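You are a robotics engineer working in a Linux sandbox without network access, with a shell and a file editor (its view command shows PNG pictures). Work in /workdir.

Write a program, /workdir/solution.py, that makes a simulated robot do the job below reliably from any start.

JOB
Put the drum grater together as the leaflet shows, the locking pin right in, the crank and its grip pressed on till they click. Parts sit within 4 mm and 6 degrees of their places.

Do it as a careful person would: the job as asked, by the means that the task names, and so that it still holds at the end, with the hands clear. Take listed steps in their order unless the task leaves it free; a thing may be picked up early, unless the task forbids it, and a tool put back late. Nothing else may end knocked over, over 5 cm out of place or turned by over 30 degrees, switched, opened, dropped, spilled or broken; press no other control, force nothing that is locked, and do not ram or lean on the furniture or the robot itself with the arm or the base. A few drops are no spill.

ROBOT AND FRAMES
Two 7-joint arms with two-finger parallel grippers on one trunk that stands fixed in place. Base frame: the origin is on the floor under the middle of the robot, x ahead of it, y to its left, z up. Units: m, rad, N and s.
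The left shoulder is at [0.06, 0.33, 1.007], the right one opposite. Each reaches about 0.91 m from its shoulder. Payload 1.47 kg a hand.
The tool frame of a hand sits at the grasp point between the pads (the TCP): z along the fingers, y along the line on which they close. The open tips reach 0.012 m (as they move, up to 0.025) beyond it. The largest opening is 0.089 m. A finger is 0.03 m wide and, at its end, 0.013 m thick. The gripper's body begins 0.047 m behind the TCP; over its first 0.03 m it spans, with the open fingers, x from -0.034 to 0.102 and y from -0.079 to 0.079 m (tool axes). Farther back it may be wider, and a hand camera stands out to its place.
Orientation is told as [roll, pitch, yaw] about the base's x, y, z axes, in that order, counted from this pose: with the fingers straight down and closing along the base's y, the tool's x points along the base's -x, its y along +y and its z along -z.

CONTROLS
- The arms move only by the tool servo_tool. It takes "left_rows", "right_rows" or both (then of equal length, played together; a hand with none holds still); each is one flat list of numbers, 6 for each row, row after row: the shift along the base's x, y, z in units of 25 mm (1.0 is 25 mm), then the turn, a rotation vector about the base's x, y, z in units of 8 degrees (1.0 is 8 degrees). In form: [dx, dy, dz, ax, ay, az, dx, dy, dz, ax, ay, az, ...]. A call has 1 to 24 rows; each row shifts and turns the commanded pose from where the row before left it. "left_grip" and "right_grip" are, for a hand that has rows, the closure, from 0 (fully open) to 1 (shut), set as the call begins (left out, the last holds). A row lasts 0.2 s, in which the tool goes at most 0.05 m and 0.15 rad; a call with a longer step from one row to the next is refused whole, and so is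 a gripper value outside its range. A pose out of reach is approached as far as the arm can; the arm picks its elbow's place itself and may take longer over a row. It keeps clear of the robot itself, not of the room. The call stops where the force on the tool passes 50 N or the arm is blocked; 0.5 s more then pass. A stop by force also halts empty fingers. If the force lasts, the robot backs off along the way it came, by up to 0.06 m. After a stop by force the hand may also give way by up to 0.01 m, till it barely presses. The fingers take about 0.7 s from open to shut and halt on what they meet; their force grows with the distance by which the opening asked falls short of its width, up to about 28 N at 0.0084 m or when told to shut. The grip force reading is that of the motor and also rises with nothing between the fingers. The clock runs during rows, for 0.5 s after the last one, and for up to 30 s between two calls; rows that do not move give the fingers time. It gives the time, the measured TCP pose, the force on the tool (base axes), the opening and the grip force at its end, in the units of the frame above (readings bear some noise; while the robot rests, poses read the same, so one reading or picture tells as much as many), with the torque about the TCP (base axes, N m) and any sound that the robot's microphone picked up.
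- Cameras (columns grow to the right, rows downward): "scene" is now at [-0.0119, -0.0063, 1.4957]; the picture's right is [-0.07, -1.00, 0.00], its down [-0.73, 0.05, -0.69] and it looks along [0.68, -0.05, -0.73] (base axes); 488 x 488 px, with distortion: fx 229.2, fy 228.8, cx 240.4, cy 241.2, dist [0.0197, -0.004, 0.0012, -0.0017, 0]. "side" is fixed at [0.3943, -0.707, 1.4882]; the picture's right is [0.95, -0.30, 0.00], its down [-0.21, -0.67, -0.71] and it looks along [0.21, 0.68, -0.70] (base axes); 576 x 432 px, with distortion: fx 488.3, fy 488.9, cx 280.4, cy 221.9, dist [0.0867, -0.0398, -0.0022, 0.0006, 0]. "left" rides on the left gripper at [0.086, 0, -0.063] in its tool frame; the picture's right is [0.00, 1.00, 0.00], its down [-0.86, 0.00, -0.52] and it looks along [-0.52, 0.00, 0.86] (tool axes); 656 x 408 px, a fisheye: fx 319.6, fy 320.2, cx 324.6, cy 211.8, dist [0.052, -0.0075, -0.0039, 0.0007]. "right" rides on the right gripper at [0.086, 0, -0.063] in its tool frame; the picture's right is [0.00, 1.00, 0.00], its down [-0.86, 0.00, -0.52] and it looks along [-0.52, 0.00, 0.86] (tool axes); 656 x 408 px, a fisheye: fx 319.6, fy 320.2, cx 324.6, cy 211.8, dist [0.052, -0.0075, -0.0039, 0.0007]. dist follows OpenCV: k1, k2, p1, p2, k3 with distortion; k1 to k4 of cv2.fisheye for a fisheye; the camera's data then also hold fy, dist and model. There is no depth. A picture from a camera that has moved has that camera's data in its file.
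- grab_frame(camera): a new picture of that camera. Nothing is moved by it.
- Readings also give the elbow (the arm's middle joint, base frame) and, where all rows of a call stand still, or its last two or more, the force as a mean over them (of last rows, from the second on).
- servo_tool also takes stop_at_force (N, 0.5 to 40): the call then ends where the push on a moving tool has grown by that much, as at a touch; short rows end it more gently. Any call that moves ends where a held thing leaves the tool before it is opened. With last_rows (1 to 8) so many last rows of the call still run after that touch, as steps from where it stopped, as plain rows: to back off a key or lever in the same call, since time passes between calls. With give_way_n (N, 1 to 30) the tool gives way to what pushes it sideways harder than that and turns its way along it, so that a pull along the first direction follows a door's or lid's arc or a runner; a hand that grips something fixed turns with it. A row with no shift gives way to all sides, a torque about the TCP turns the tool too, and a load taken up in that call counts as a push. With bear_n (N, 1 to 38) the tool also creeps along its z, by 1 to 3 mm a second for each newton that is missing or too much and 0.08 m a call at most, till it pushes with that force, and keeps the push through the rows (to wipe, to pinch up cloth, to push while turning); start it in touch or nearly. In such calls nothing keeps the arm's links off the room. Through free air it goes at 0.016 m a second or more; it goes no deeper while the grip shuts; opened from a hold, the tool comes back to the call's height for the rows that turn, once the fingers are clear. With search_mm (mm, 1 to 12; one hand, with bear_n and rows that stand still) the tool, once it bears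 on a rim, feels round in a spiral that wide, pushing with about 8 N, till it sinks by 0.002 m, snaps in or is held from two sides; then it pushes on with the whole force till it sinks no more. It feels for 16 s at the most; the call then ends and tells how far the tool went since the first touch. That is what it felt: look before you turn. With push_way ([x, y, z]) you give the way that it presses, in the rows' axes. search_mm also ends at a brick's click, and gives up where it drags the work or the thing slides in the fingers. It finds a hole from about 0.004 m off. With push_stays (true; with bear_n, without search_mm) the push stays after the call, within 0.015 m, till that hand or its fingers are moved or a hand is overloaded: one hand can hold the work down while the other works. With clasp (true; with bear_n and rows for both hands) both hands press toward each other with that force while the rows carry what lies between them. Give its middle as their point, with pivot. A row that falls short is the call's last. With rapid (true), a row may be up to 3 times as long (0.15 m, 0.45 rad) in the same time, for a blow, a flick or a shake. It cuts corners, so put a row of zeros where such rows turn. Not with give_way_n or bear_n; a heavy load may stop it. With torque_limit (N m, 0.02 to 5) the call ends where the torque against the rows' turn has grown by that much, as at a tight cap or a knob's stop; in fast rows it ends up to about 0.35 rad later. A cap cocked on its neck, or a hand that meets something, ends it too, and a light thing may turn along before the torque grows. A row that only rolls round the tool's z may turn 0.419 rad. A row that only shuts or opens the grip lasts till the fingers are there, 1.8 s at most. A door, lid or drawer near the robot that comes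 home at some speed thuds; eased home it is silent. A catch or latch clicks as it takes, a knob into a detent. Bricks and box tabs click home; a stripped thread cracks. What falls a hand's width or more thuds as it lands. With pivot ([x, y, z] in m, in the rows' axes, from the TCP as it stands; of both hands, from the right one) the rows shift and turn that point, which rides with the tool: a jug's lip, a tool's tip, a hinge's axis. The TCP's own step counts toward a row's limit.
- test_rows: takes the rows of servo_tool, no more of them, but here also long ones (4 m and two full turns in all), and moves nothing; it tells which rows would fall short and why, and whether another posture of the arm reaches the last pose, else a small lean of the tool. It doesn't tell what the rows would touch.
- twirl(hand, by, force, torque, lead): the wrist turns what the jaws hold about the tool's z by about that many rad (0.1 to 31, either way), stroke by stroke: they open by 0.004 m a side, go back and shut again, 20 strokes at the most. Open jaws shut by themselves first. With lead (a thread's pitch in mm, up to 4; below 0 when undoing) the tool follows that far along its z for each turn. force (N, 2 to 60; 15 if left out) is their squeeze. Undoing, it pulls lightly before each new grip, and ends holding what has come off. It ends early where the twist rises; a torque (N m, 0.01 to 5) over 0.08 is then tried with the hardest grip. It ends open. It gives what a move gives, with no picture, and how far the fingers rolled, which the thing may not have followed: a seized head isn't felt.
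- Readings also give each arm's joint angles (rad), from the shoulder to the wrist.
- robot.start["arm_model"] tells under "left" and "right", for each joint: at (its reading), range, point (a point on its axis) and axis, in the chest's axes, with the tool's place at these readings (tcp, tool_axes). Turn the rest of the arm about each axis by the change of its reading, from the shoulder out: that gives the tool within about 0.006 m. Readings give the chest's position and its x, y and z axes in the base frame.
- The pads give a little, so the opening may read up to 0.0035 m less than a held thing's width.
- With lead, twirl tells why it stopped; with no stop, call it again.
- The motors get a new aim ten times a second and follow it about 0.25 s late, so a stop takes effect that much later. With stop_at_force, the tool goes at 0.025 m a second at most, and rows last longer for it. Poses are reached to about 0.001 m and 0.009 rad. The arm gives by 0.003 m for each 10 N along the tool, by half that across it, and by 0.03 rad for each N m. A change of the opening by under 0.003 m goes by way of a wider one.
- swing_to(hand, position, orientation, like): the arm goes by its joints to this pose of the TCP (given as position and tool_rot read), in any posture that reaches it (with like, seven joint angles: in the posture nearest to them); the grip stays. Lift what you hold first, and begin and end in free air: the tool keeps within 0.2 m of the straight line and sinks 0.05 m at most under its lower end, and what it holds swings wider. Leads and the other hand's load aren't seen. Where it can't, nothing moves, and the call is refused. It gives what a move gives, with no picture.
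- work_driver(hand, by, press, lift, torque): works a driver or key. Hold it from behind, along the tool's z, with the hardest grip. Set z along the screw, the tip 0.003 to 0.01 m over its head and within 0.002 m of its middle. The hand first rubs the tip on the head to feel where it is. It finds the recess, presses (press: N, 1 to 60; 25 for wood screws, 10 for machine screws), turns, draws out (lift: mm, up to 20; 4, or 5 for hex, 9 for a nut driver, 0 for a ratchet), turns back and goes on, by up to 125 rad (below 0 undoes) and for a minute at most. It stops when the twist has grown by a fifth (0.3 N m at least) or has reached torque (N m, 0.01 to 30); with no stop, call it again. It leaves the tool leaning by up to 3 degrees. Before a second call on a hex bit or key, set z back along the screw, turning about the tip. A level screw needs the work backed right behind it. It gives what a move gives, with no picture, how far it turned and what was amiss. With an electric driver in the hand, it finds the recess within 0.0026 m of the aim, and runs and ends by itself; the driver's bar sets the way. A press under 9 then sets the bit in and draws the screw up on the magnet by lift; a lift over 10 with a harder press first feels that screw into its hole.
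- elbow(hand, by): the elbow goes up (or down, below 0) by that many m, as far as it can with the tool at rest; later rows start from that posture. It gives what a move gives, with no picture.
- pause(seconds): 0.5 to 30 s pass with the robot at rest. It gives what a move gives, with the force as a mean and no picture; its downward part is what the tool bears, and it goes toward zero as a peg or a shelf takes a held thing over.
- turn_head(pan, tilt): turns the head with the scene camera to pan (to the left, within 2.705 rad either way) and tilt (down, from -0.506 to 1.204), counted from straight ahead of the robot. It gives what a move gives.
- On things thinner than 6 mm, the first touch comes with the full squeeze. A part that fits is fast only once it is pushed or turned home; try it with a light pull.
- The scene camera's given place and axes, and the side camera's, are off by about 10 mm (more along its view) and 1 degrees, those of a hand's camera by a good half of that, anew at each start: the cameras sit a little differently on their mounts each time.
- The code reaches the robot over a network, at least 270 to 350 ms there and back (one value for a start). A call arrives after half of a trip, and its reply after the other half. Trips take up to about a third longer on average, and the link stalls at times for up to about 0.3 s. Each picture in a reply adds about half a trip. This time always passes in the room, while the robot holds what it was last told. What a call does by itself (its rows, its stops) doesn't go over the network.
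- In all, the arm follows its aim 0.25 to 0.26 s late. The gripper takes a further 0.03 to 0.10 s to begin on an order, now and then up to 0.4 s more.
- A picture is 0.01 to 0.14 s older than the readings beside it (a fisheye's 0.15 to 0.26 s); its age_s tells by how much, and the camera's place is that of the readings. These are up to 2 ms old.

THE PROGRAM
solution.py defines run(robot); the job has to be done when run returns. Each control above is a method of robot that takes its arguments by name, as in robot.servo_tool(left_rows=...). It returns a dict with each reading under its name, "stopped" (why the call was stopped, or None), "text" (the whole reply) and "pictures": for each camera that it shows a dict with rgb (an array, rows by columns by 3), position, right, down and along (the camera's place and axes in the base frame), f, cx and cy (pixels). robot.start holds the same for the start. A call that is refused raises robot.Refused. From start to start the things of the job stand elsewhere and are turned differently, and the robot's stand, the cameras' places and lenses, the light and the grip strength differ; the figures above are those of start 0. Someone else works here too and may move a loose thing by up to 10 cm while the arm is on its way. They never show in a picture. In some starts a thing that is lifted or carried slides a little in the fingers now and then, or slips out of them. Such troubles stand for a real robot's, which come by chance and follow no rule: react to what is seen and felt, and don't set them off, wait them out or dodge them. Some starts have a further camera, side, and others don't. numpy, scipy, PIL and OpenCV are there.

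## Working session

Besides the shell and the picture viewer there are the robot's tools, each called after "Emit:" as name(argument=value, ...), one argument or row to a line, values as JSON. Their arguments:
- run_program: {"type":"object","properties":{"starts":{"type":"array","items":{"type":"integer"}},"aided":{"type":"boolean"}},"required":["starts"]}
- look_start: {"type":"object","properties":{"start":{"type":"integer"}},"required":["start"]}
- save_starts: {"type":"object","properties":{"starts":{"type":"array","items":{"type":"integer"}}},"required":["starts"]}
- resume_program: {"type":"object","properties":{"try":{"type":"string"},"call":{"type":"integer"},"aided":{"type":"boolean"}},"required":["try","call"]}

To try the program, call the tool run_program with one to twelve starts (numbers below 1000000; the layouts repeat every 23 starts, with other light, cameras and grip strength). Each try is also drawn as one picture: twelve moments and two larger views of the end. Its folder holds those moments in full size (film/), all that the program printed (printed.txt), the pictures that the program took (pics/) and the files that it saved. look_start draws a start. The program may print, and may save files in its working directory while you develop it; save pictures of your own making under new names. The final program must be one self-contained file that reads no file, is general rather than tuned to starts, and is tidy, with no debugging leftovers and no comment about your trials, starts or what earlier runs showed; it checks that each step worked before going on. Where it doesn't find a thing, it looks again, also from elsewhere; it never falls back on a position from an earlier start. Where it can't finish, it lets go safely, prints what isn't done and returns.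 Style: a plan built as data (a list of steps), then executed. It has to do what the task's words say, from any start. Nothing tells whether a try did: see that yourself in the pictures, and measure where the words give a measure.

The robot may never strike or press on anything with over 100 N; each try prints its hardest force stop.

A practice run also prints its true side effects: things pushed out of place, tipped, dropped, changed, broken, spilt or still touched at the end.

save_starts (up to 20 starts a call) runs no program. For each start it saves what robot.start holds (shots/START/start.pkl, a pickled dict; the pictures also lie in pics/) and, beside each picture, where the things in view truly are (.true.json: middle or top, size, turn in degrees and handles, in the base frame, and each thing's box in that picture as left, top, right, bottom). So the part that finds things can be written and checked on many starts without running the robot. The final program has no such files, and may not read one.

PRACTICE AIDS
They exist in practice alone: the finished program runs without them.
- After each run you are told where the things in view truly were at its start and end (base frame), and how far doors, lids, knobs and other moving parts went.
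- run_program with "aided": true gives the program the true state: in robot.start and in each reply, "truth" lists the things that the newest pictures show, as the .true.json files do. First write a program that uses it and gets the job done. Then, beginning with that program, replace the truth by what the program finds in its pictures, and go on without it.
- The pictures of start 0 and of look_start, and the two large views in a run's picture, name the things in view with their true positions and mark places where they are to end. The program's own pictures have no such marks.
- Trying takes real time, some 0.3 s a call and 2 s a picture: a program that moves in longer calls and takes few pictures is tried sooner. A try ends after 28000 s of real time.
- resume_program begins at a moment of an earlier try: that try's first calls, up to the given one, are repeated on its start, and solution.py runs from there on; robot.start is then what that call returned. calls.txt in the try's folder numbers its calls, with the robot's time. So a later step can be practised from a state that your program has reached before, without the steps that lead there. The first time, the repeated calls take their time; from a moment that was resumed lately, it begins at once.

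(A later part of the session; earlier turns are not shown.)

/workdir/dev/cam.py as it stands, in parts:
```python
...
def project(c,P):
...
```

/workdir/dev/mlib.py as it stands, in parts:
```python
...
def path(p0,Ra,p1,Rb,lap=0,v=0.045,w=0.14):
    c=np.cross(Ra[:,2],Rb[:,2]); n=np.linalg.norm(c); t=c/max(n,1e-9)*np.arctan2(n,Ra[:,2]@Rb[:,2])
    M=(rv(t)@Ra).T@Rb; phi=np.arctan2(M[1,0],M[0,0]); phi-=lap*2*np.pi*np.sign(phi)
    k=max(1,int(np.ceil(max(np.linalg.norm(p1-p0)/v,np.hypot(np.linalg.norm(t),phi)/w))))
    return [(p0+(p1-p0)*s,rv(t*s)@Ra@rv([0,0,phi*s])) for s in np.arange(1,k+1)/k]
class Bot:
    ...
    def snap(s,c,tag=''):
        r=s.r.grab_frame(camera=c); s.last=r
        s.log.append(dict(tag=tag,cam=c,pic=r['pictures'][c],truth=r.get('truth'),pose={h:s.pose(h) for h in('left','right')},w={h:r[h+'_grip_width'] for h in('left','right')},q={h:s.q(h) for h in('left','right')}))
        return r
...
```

Emit:
run_program(
  starts=[11],
  aided=true,
)

```text
start 11: the program crashed; ended at 9 s after 5 calls; force stops 0; side effects: none; picture: runs/005_start11/film.png
truly, at the start (base frame, m): grater foot middle [0.5, -0.023, 0.762], turned -81.0 degrees; catch tub middle [0.677, 0.314, 0.769], turned -35.0 degrees; grater column middle [0.463, 0.363, 0.792], turned 161.0 degrees; grater housing middle [0.628, -0.358, 0.804], turned -145.0 degrees; locking pin middle [0.486, 0.187, 0.752], turned -97.0 degrees; grater drum middle [0.572, 0.258, 0.767], turned 3.0 degrees; feed hopper middle [0.703, -0.018, 0.757], turned -150.0 degrees; food pusher middle [0.667, -0.178, 0.781], turned 128.0 degrees; grater crank middle [0.5, -0.368, 0.756], turned -1.0 degrees; crank grip middle [0.477, -0.465, 0.756], turned 89.0 degrees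; drum tray middle [0.587, 0.251, 0.746], turned -97.0 degrees; crank tray middle [0.593, -0.407, 0.746], turned -91.0 degrees
truly, at the end (base frame, m): grater foot middle [0.5, -0.023, 0.762], turned -81.0 degrees; catch tub middle [0.677, 0.314, 0.769], turned -35.0 degrees; grater column middle [0.463, 0.363, 0.792], turned 161.0 degrees; grater housing middle [0.628, -0.358, 0.804], turned -145.0 degrees; locking pin middle [0.486, 0.187, 0.752], turned -97.0 degrees; grater drum middle [0.572, 0.258, 0.767], turned 3.0 degrees; feed hopper middle [0.703, -0.018, 0.757], turned -150.0 degrees; food pusher middle [0.667, -0.178, 0.781], turned 128.0 degrees; grater crank middle [0.5, -0.368, 0.756], turned -1.0 degrees; crank grip middle [0.477, -0.465, 0.756], turned 89.0 degrees; drum tray middle [0.587, 0.251, 0.746], turned -97.0 degrees; crank tray middle [0.593, -0.407, 0.746], turned -91.0 degrees; grater leaflet middle [0.925, -0.063, 0.873], turned -84.0 degrees
right at [ 0.3474 -0.5008  1.1018] err [-2.6 -0.8  1.8] 0.31 q [ 0.98 -1.03 -0.8   2.04 -0.7   1.87 -2.9 ] F [-0.1, 1.6, 0.8] w 0.0891 t 2.4
left at [ 0.5008 -0.0248  0.875 ] err [ 0.8 -1.8  1. ] 0.0 q [ 1.43  0.6  -0.91  1.75  0.53  1.06 -2.81] F [-0.9, -0.4, 0.1] w 0.0886 t 8.3
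Traceback (most recent call last):
  File "solution.py", line 97, in run
    b.snap(h,n)
    ~~~~~~^^^^^
  File "solution.py", line 74, in snap
    s.log.append(dict(tag=tag,cam=c,pic=r['pictures'][c],truth=r.get('truth'),pose={h:s.pose(h) for h in('left','right')},w={h:r[h+'_grip_width'] for h in('left','right')},q={h:s.q(h) for h in('left','right')}))
                                                                                      ~~~~~~^^^
  File "solution.py", line 45, in pose
    return np.array(s.last[h+'_position']), rpy(*s.last[h+'_tool_rot'])
                    ~~~~~~^^^^^^^^^^^^^^^
KeyError: 'left_position'
```

```bash
cd /workdir; sed -i 's/r=s.r.grab_frame(camera=c); s.last=r/s.last=s.r.pause(seconds=0.5); r=s.r.grab_frame(camera=c)/; s/w={h:r\[h/w={h:s.last[h/' dev/mlib.py
python3 - <<'E'
s=open('/workdir/dev/e2.py').read()
s=s.replace("    park=","""    def show(r): print(r['time'],r['left_position'],r['left_tool_rot'])
    show(robot.start)
    for k in range(2):
        show(robot.servo_tool(left_rows=[0,1.8,0,0,0,0.5]*4))
        show(robot.pause(seconds=0.5)); show(robot.pause(seconds=0.5))
        show(robot.servo_tool(left_rows=[0]*6)); show(robot.pause(seconds=0.5))
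        show(robot.servo_tool(left_rows=[0,-1.8,0,0,0,-0.5]*4))
        show(robot.servo_tool(left_rows=[0]*6)); b.last=robot.pause(seconds=0.5); show(b.last)
    for k in range(5):
        show(robot.servo_tool(left_rows=[0,0.01,0,0,0,0]))
    b.last=robot.pause(seconds=0.5)
    park=""")
open('/workdir/dev/e2.py','w').write(s)
E
cat dev/kin.py dev/mlib.py dev/e2.py > solution.py
```

```text
(no output)
```

Emit:
run_program(
  starts=[11],
  aided=true,
)

```text
start 11: the program ran to its end; ended at 667 s after 405 calls; force stops 0; side effects: none; picture: runs/006_start11/film.png
truly, at the start (base frame, m): grater foot middle [0.5, -0.023, 0.762], turned -81.0 degrees; catch tub middle [0.677, 0.314, 0.769], turned -35.0 degrees; grater column middle [0.463, 0.363, 0.792], turned 161.0 degrees; grater housing middle [0.628, -0.358, 0.804], turned -145.0 degrees; locking pin middle [0.486, 0.187, 0.752], turned -97.0 degrees; grater drum middle [0.572, 0.258, 0.767], turned 3.0 degrees; feed hopper middle [0.703, -0.018, 0.757], turned -150.0 degrees; food pusher middle [0.667, -0.178, 0.781], turned 128.0 degrees; grater crank middle [0.5, -0.368, 0.756], turned -1.0 degrees; crank grip middle [0.477, -0.465, 0.756], turned 89.0 degrees; drum tray middle [0.587, 0.251, 0.746], turned -97.0 degrees; crank tray middle [0.593, -0.407, 0.746], turned -91.0 degrees
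truly, at the end (base frame, m): grater foot middle [0.5, -0.023, 0.762], turned -81.0 degrees; catch tub middle [0.677, 0.314, 0.769], turned -35.0 degrees; grater column middle [0.463, 0.363, 0.792], turned 161.0 degrees; grater housing middle [0.628, -0.358, 0.804], turned -145.0 degrees; locking pin middle [0.486, 0.187, 0.752], turned -97.0 degrees; grater drum middle [0.572, 0.258, 0.767], turned 3.0 degrees; feed hopper middle [0.703, -0.018, 0.757], turned -150.0 degrees; food pusher middle [0.667, -0.178, 0.781], turned 128.0 degrees; grater crank middle [0.5, -0.368, 0.756], turned -1.0 degrees; crank grip middle [0.477, -0.465, 0.756], turned 89.0 degrees; grater leaflet middle [0.925, -0.063, 0.873], turned -84.0 degrees; processor work bowl middle [0.05, 0.66, 0.961], turned -90.0 degrees; drum tray middle [0.587, 0.251, 0.746], turned -97.0 degrees
7.0
right at [ 0.6513 -0.4026  0.9504] err [-9.9  2.8 47.5] 7.86 q [-0.29  1.15 -0.18  0.37  0.65  2.1   0.88] F [0.3, -0.2, 0.1] w 0.0891 t 554.9
right at [ 0.6511 -0.384   0.9601] err [ 16.5 -63.5  44.5] 110.02 q [-0.22  1.32 -0.05 -0.06  0.37  2.21  0.41] F [0.1, -0.4, -0.4] w 0.0891 t 561.9
right at [ 0.655  -0.3736  0.9587] err [ -12.  -195.6   76.7] 145.42 q [-0.2   1.32 -0.06 -0.07  0.36  2.2   0.56] F [0.1, 0.6, 0.1] w 0.0891 t 567.7
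right at [ 0.6592 -0.3625  0.9598] err [  -7.8 -184.5   77.8] 82.09 q [-0.18  1.32 -0.06 -0.06  0.35  2.18  0.67] F [0.5, 0.0, -1.1] w 0.0891 t 573.2
right at [ 0.6621 -0.3552  0.9592] err [  -4.9 -177.2   77.2] 29.09 q [-0.16  1.31 -0.11 -0.05  0.4   2.17  0.69] F [-0.4, 0.7, -0.4] w 0.0891 t 578.9
right at [ 0.6644 -0.3475  0.9591] err [  -2.6 -169.5   77.1] 44.92 q [-0.15  1.31 -0.12 -0.04  0.39  2.16  0.67] F [-0.1, 0.7, 0.3] w 0.0891 t 584.5
right at [ 0.6681 -0.3356  0.9584] err [   1.1 -157.6   76.4] 93.86 q [-0.12  1.31 -0.12 -0.05  0.38  2.15  0.56] F [-0.7, -0.4, -0.3] w 0.0891 t 590.1
right at [ 0.6718 -0.3231  0.9593] err [   4.8 -145.1   77.3] 141.1 q [-0.09  1.31 -0.13 -0.06  0.37  2.14  0.38] F [0.2, 0.5, -0.1] w 0.0891 t 596.1
right at [ 0.6735 -0.3209  0.9597] err [  36.5 -142.9   85.7] 50.67 q [-0.09  1.31 -0.13 -0.05  0.37  2.13  0.37] F [-0.1, -0.5, 0.8] w 0.0891 t 602.0
right at [ 0.6912 -0.1859  0.9223] err [ -11.8 -167.9   88.3] 111.88 q [ 0.16  1.37 -0.22 -0.06  0.34  1.98 -0.98] F [0.7, -0.6, -0.1] w 0.0891 t 610.9
right at [ 0.703  -0.0184  0.8353] err [ 0.  -0.4  1.3] 0.33 q [ 0.57  1.14 -0.35  0.68  0.32  1.35  2.45] F [-0.5, 0.3, -0.1] w 0.0891 t 621.0
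right at [ 0.7036 -0.0195  0.835 ] err [ 0.6 -1.5  1. ] 0.3 q [ 0.48  1.12 -0.07  0.69  0.06  1.33  1.48] F [-0.3, 0.4, 0.1] w 0.0891 t 628.5
right at [ 0.7038 -0.0183  0.8372] err [ 0.8 -0.3  3.2] 0.27 q [ 0.42  1.15  0.1   0.62 -0.09  1.37  0.48] F [-0.6, 0.2, 0.1] w 0.0891 t 637.4
right at [ 0.7035 -0.0188  0.8333] err [ 0.5 -0.8 -0.7] 0.24 q [ 0.35  1.15  0.28  0.65 -0.27  1.36 -0.52] F [-0.1, 0.1, 0.3] w 0.0891 t 646.1
right at [ 0.7012 -0.0172  0.8328] err [-1.8  0.8 -1.2] 0.43 q [ 0.34  1.15  0.35  0.67 -0.33  1.36 -1.55] F [-0.7, 0.5, 0.7] w 0.0891 t 653.3
right at [ 0.6718 -0.0182  0.8263] err [-1.2 -0.2  0.3] 0.43 q [ 0.62  0.66 -0.15  1.71 -0.5   0.35  0.96] F [0.4, -0.3, 0.5] w 0.0891 t 662.8
right at [ 0.6725 -0.0158  1.0004] err [1.  2.3 0.4] 0.21 q [ 0.57  0.42 -0.05  1.56 -0.37  0.73  0.75] F [-1.4, 0.0, 0.3] w 0.0891 t 666.6
```

```bash
cd /workdir; ls runs; head -24 runs/006*/printed.txt
```

```text
003_start0
004_start11
005_start11
006_start11
0.0 [0.4436, 0.2209, 0.9862] [0.0, 0.0, 0.002]
1.8 [0.4424, 0.4016, 0.9871] [-0.002, -0.002, 0.284]
3.1 [0.4423, 0.4018, 0.9869] [0.0, -0.002, 0.283]
4.5 [0.4423, 0.4018, 0.987] [0.0, -0.002, 0.283]
5.5 [0.4423, 0.4018, 0.987] [0.0, -0.002, 0.283]
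6.8 [0.4424, 0.4018, 0.987] [0.0, -0.002, 0.283]
8.5 [0.4436, 0.2186, 0.9865] [0.005, 0.002, 0.0]
9.5 [0.4434, 0.2188, 0.9866] [0.002, 0.002, 0.0]
10.9 [0.4435, 0.2188, 0.9866] [0.002, 0.002, 0.0]
12.6 [0.4421, 0.3989, 0.9886] [-0.002, -0.004, 0.279]
14.0 [0.4422, 0.3988, 0.9885] [0.002, -0.004, 0.279]
15.3 [0.4422, 0.3988, 0.9885] [0.002, -0.004, 0.279]
16.4 [0.4422, 0.3988, 0.9885] [0.002, -0.004, 0.279]
17.8 [0.4422, 0.3988, 0.9885] [0.002, -0.004, 0.279]
20.2 [0.4432, 0.2199, 0.9859] [-0.002, 0.0, 0.002]
22.0 [0.4429, 0.2189, 0.9861] [-0.002, 0.0, 0.0]
23.4 [0.4429, 0.219, 0.9861] [-0.002, 0.0, 0.0]
24.5 [0.4431, 0.2198, 0.9863] [-0.002, 0.0, 0.002]
25.6 [0.443, 0.2197, 0.9863] [-0.002, 0.0, 0.002]
26.6 [0.4428, 0.221, 0.9859] [-0.002, 0.0, 0.002]
27.7 [0.4429, 0.2209, 0.986] [-0.002, 0.0, 0.0]
28.7 [0.4429, 0.2209, 0.986] [-0.002, 0.0, 0.0]
right at [ 0.3487 -0.4999  1.1006] err [-1.3  0.1  0.6] 0.0 q [ 0.98 -1.03 -0.8   2.04 -0.7   1.87 -2.9 ] F [-0.5, 0.2, -0.6] w 0.0891 t 33.4
left at [ 0.4996 -0.0233  0.8746] err [-0.4 -0.3  0.6] 0.13 q [ 1.44  0.6  -0.92  1.75  0.55  1.06 -2.81] F [0.2, 0.6, 0.8] w 0.0886 t 38.0
```

```bash
cd /workdir; ls runs/006_start11; cat > dev/mont.py <<'E'
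import sys,pickle; sys.path.insert(0,'dev')
from cam import *
L=pickle.load(open('runs/006_start11/log.pkl','rb'))
T={t['name']:t for l in L for t in l['truth']}
for n in dict.fromkeys(l['tag'] for l in L):
    tiles=[]
    for l in L:
        if l['tag']!=n: continue
        c=l['pic']; u=project(c,T[n]['centre']); h=110 if n not in('grater foot',) else 180
        if n in('crank grip','locking pin'): h=90
        M=np.array([[1,0,0],[0,1,0]],float)*220/h; M[:,2]=220-u*220/h
        tiles.append(cv2.warpAffine(c['rgb'],M,(440,440),flags=cv2.INTER_CUBIC))
    while len(tiles)%3: tiles.append(tiles[0]*0)
    if len(tiles)==9 and not tiles[-1].any(): tiles=tiles[:4]+tiles[5:7]
    im=np.vstack([np.hstack(tiles[i:i+3]) for i in range(0,len(tiles),3)])
    cv2.imwrite(f"pics/m_{n.split()[-1]}.png",(255*(im[:,:,::-1]/255)**0.75).astype(np.uint8))
E
python3 dev/mont.py; ls pics; grep -n "err" runs/006_start11/printed.txt | awk '{print $0}' | cut -c1-130 | sed -n 1,60p | grep -v -E "\] 0\.[0-9]+ q"
```

```text
calls.txt
film
film.png
log.pkl
pics
printed.txt
solution.py
leaf0.png
leaf1.png
leaf2.png
leaf3.png
leaf4.png
leaf5.png
leaf6.png
leaf7.png
leaf8.png
leaf9.png
m_column.png
m_crank.png
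m_drum.png
m_foot.png
m_grip.png
m_hopper.png
m_housing.png
m_pin.png
m_pusher.png
m_tub.png
sides0.png
sides1.png
81:right at [ 0.6571 -0.337   0.9587] err [-18.3 -12.2  55.8] 35.42 q [ 0.14  1.08 -0.25  0.42 -0.04  2.03 -0.07] F [0.1, -0.7, 0.
```

View /workdir/pics/m_foot.png

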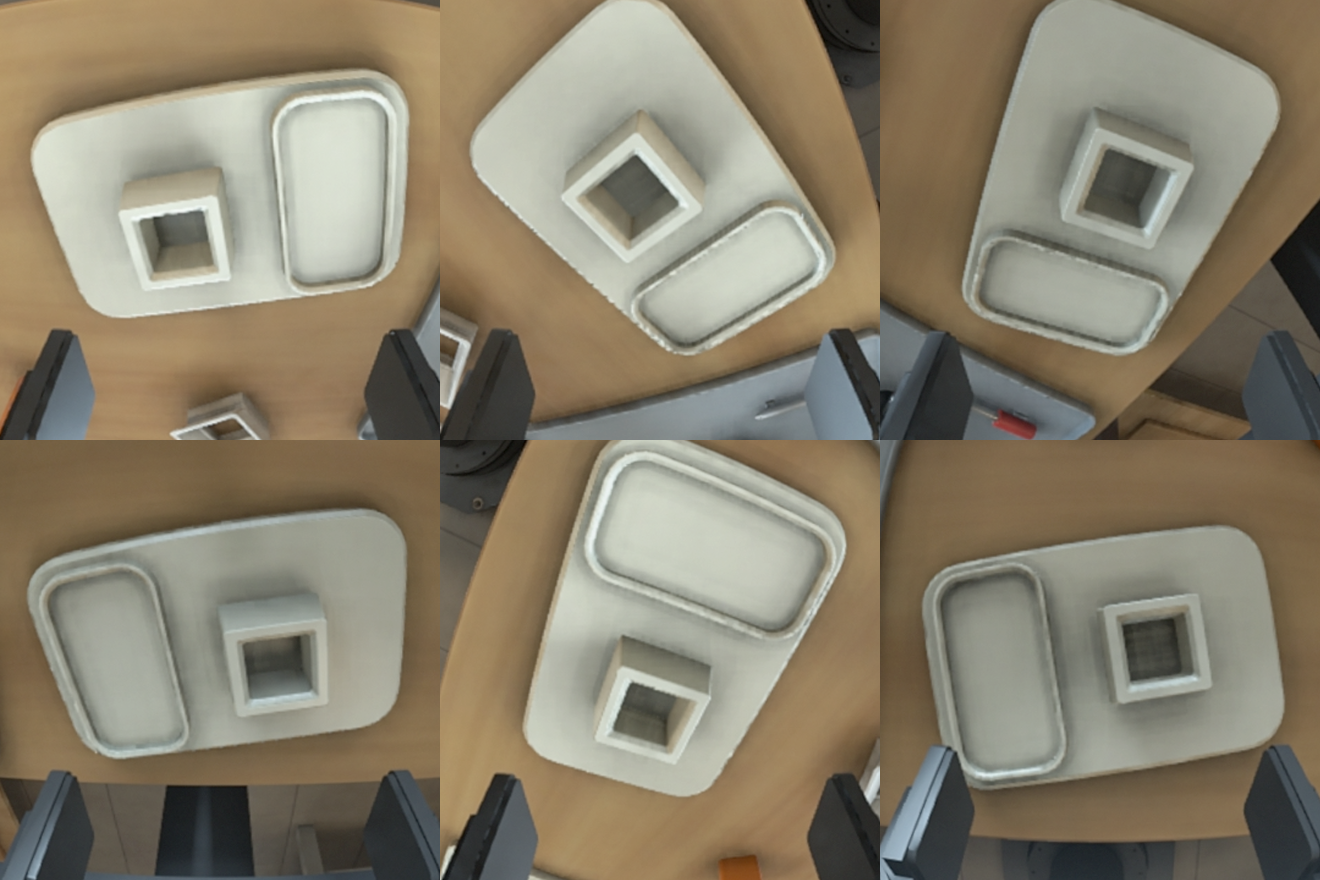

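View /workdir/pics/m_crank.png

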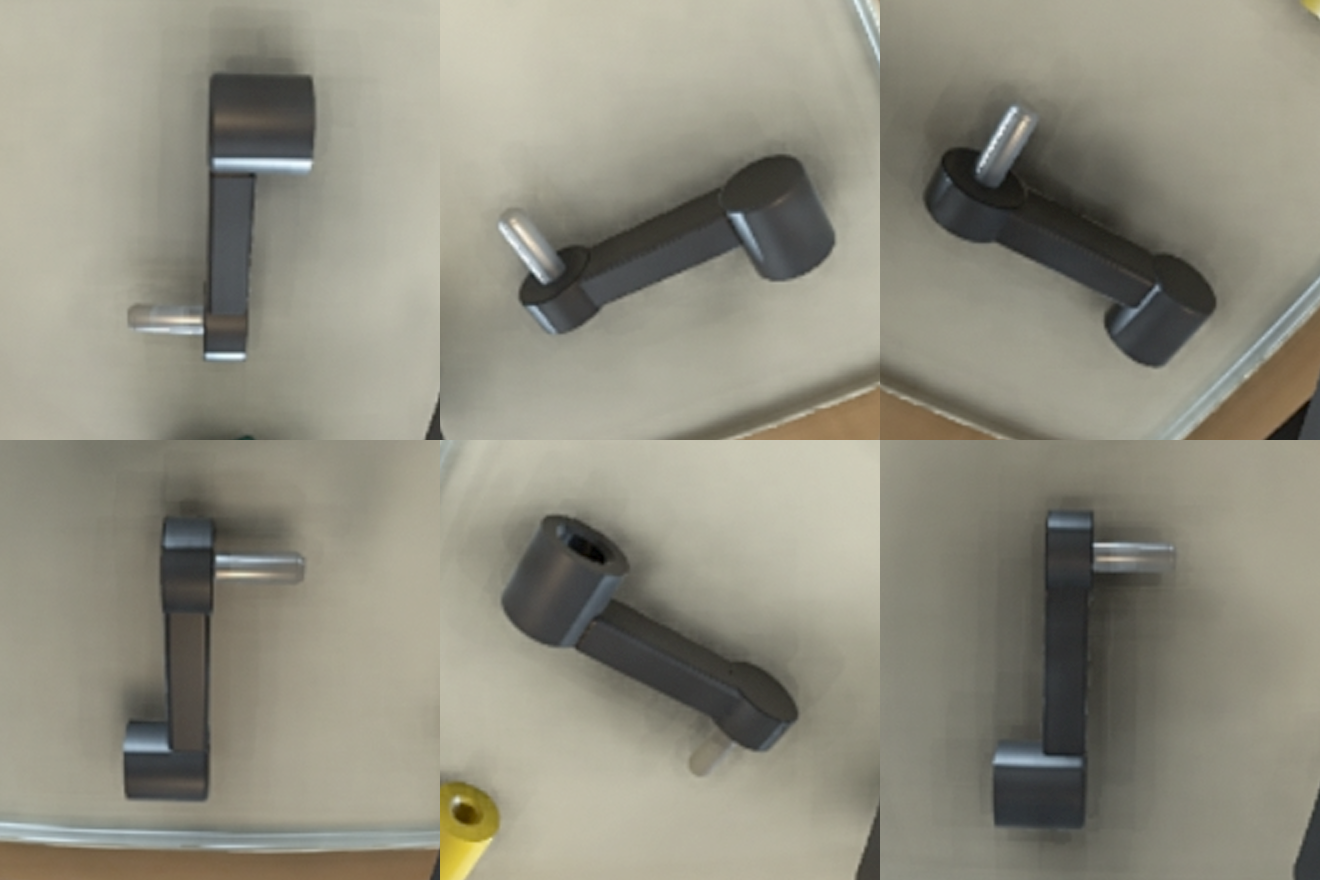

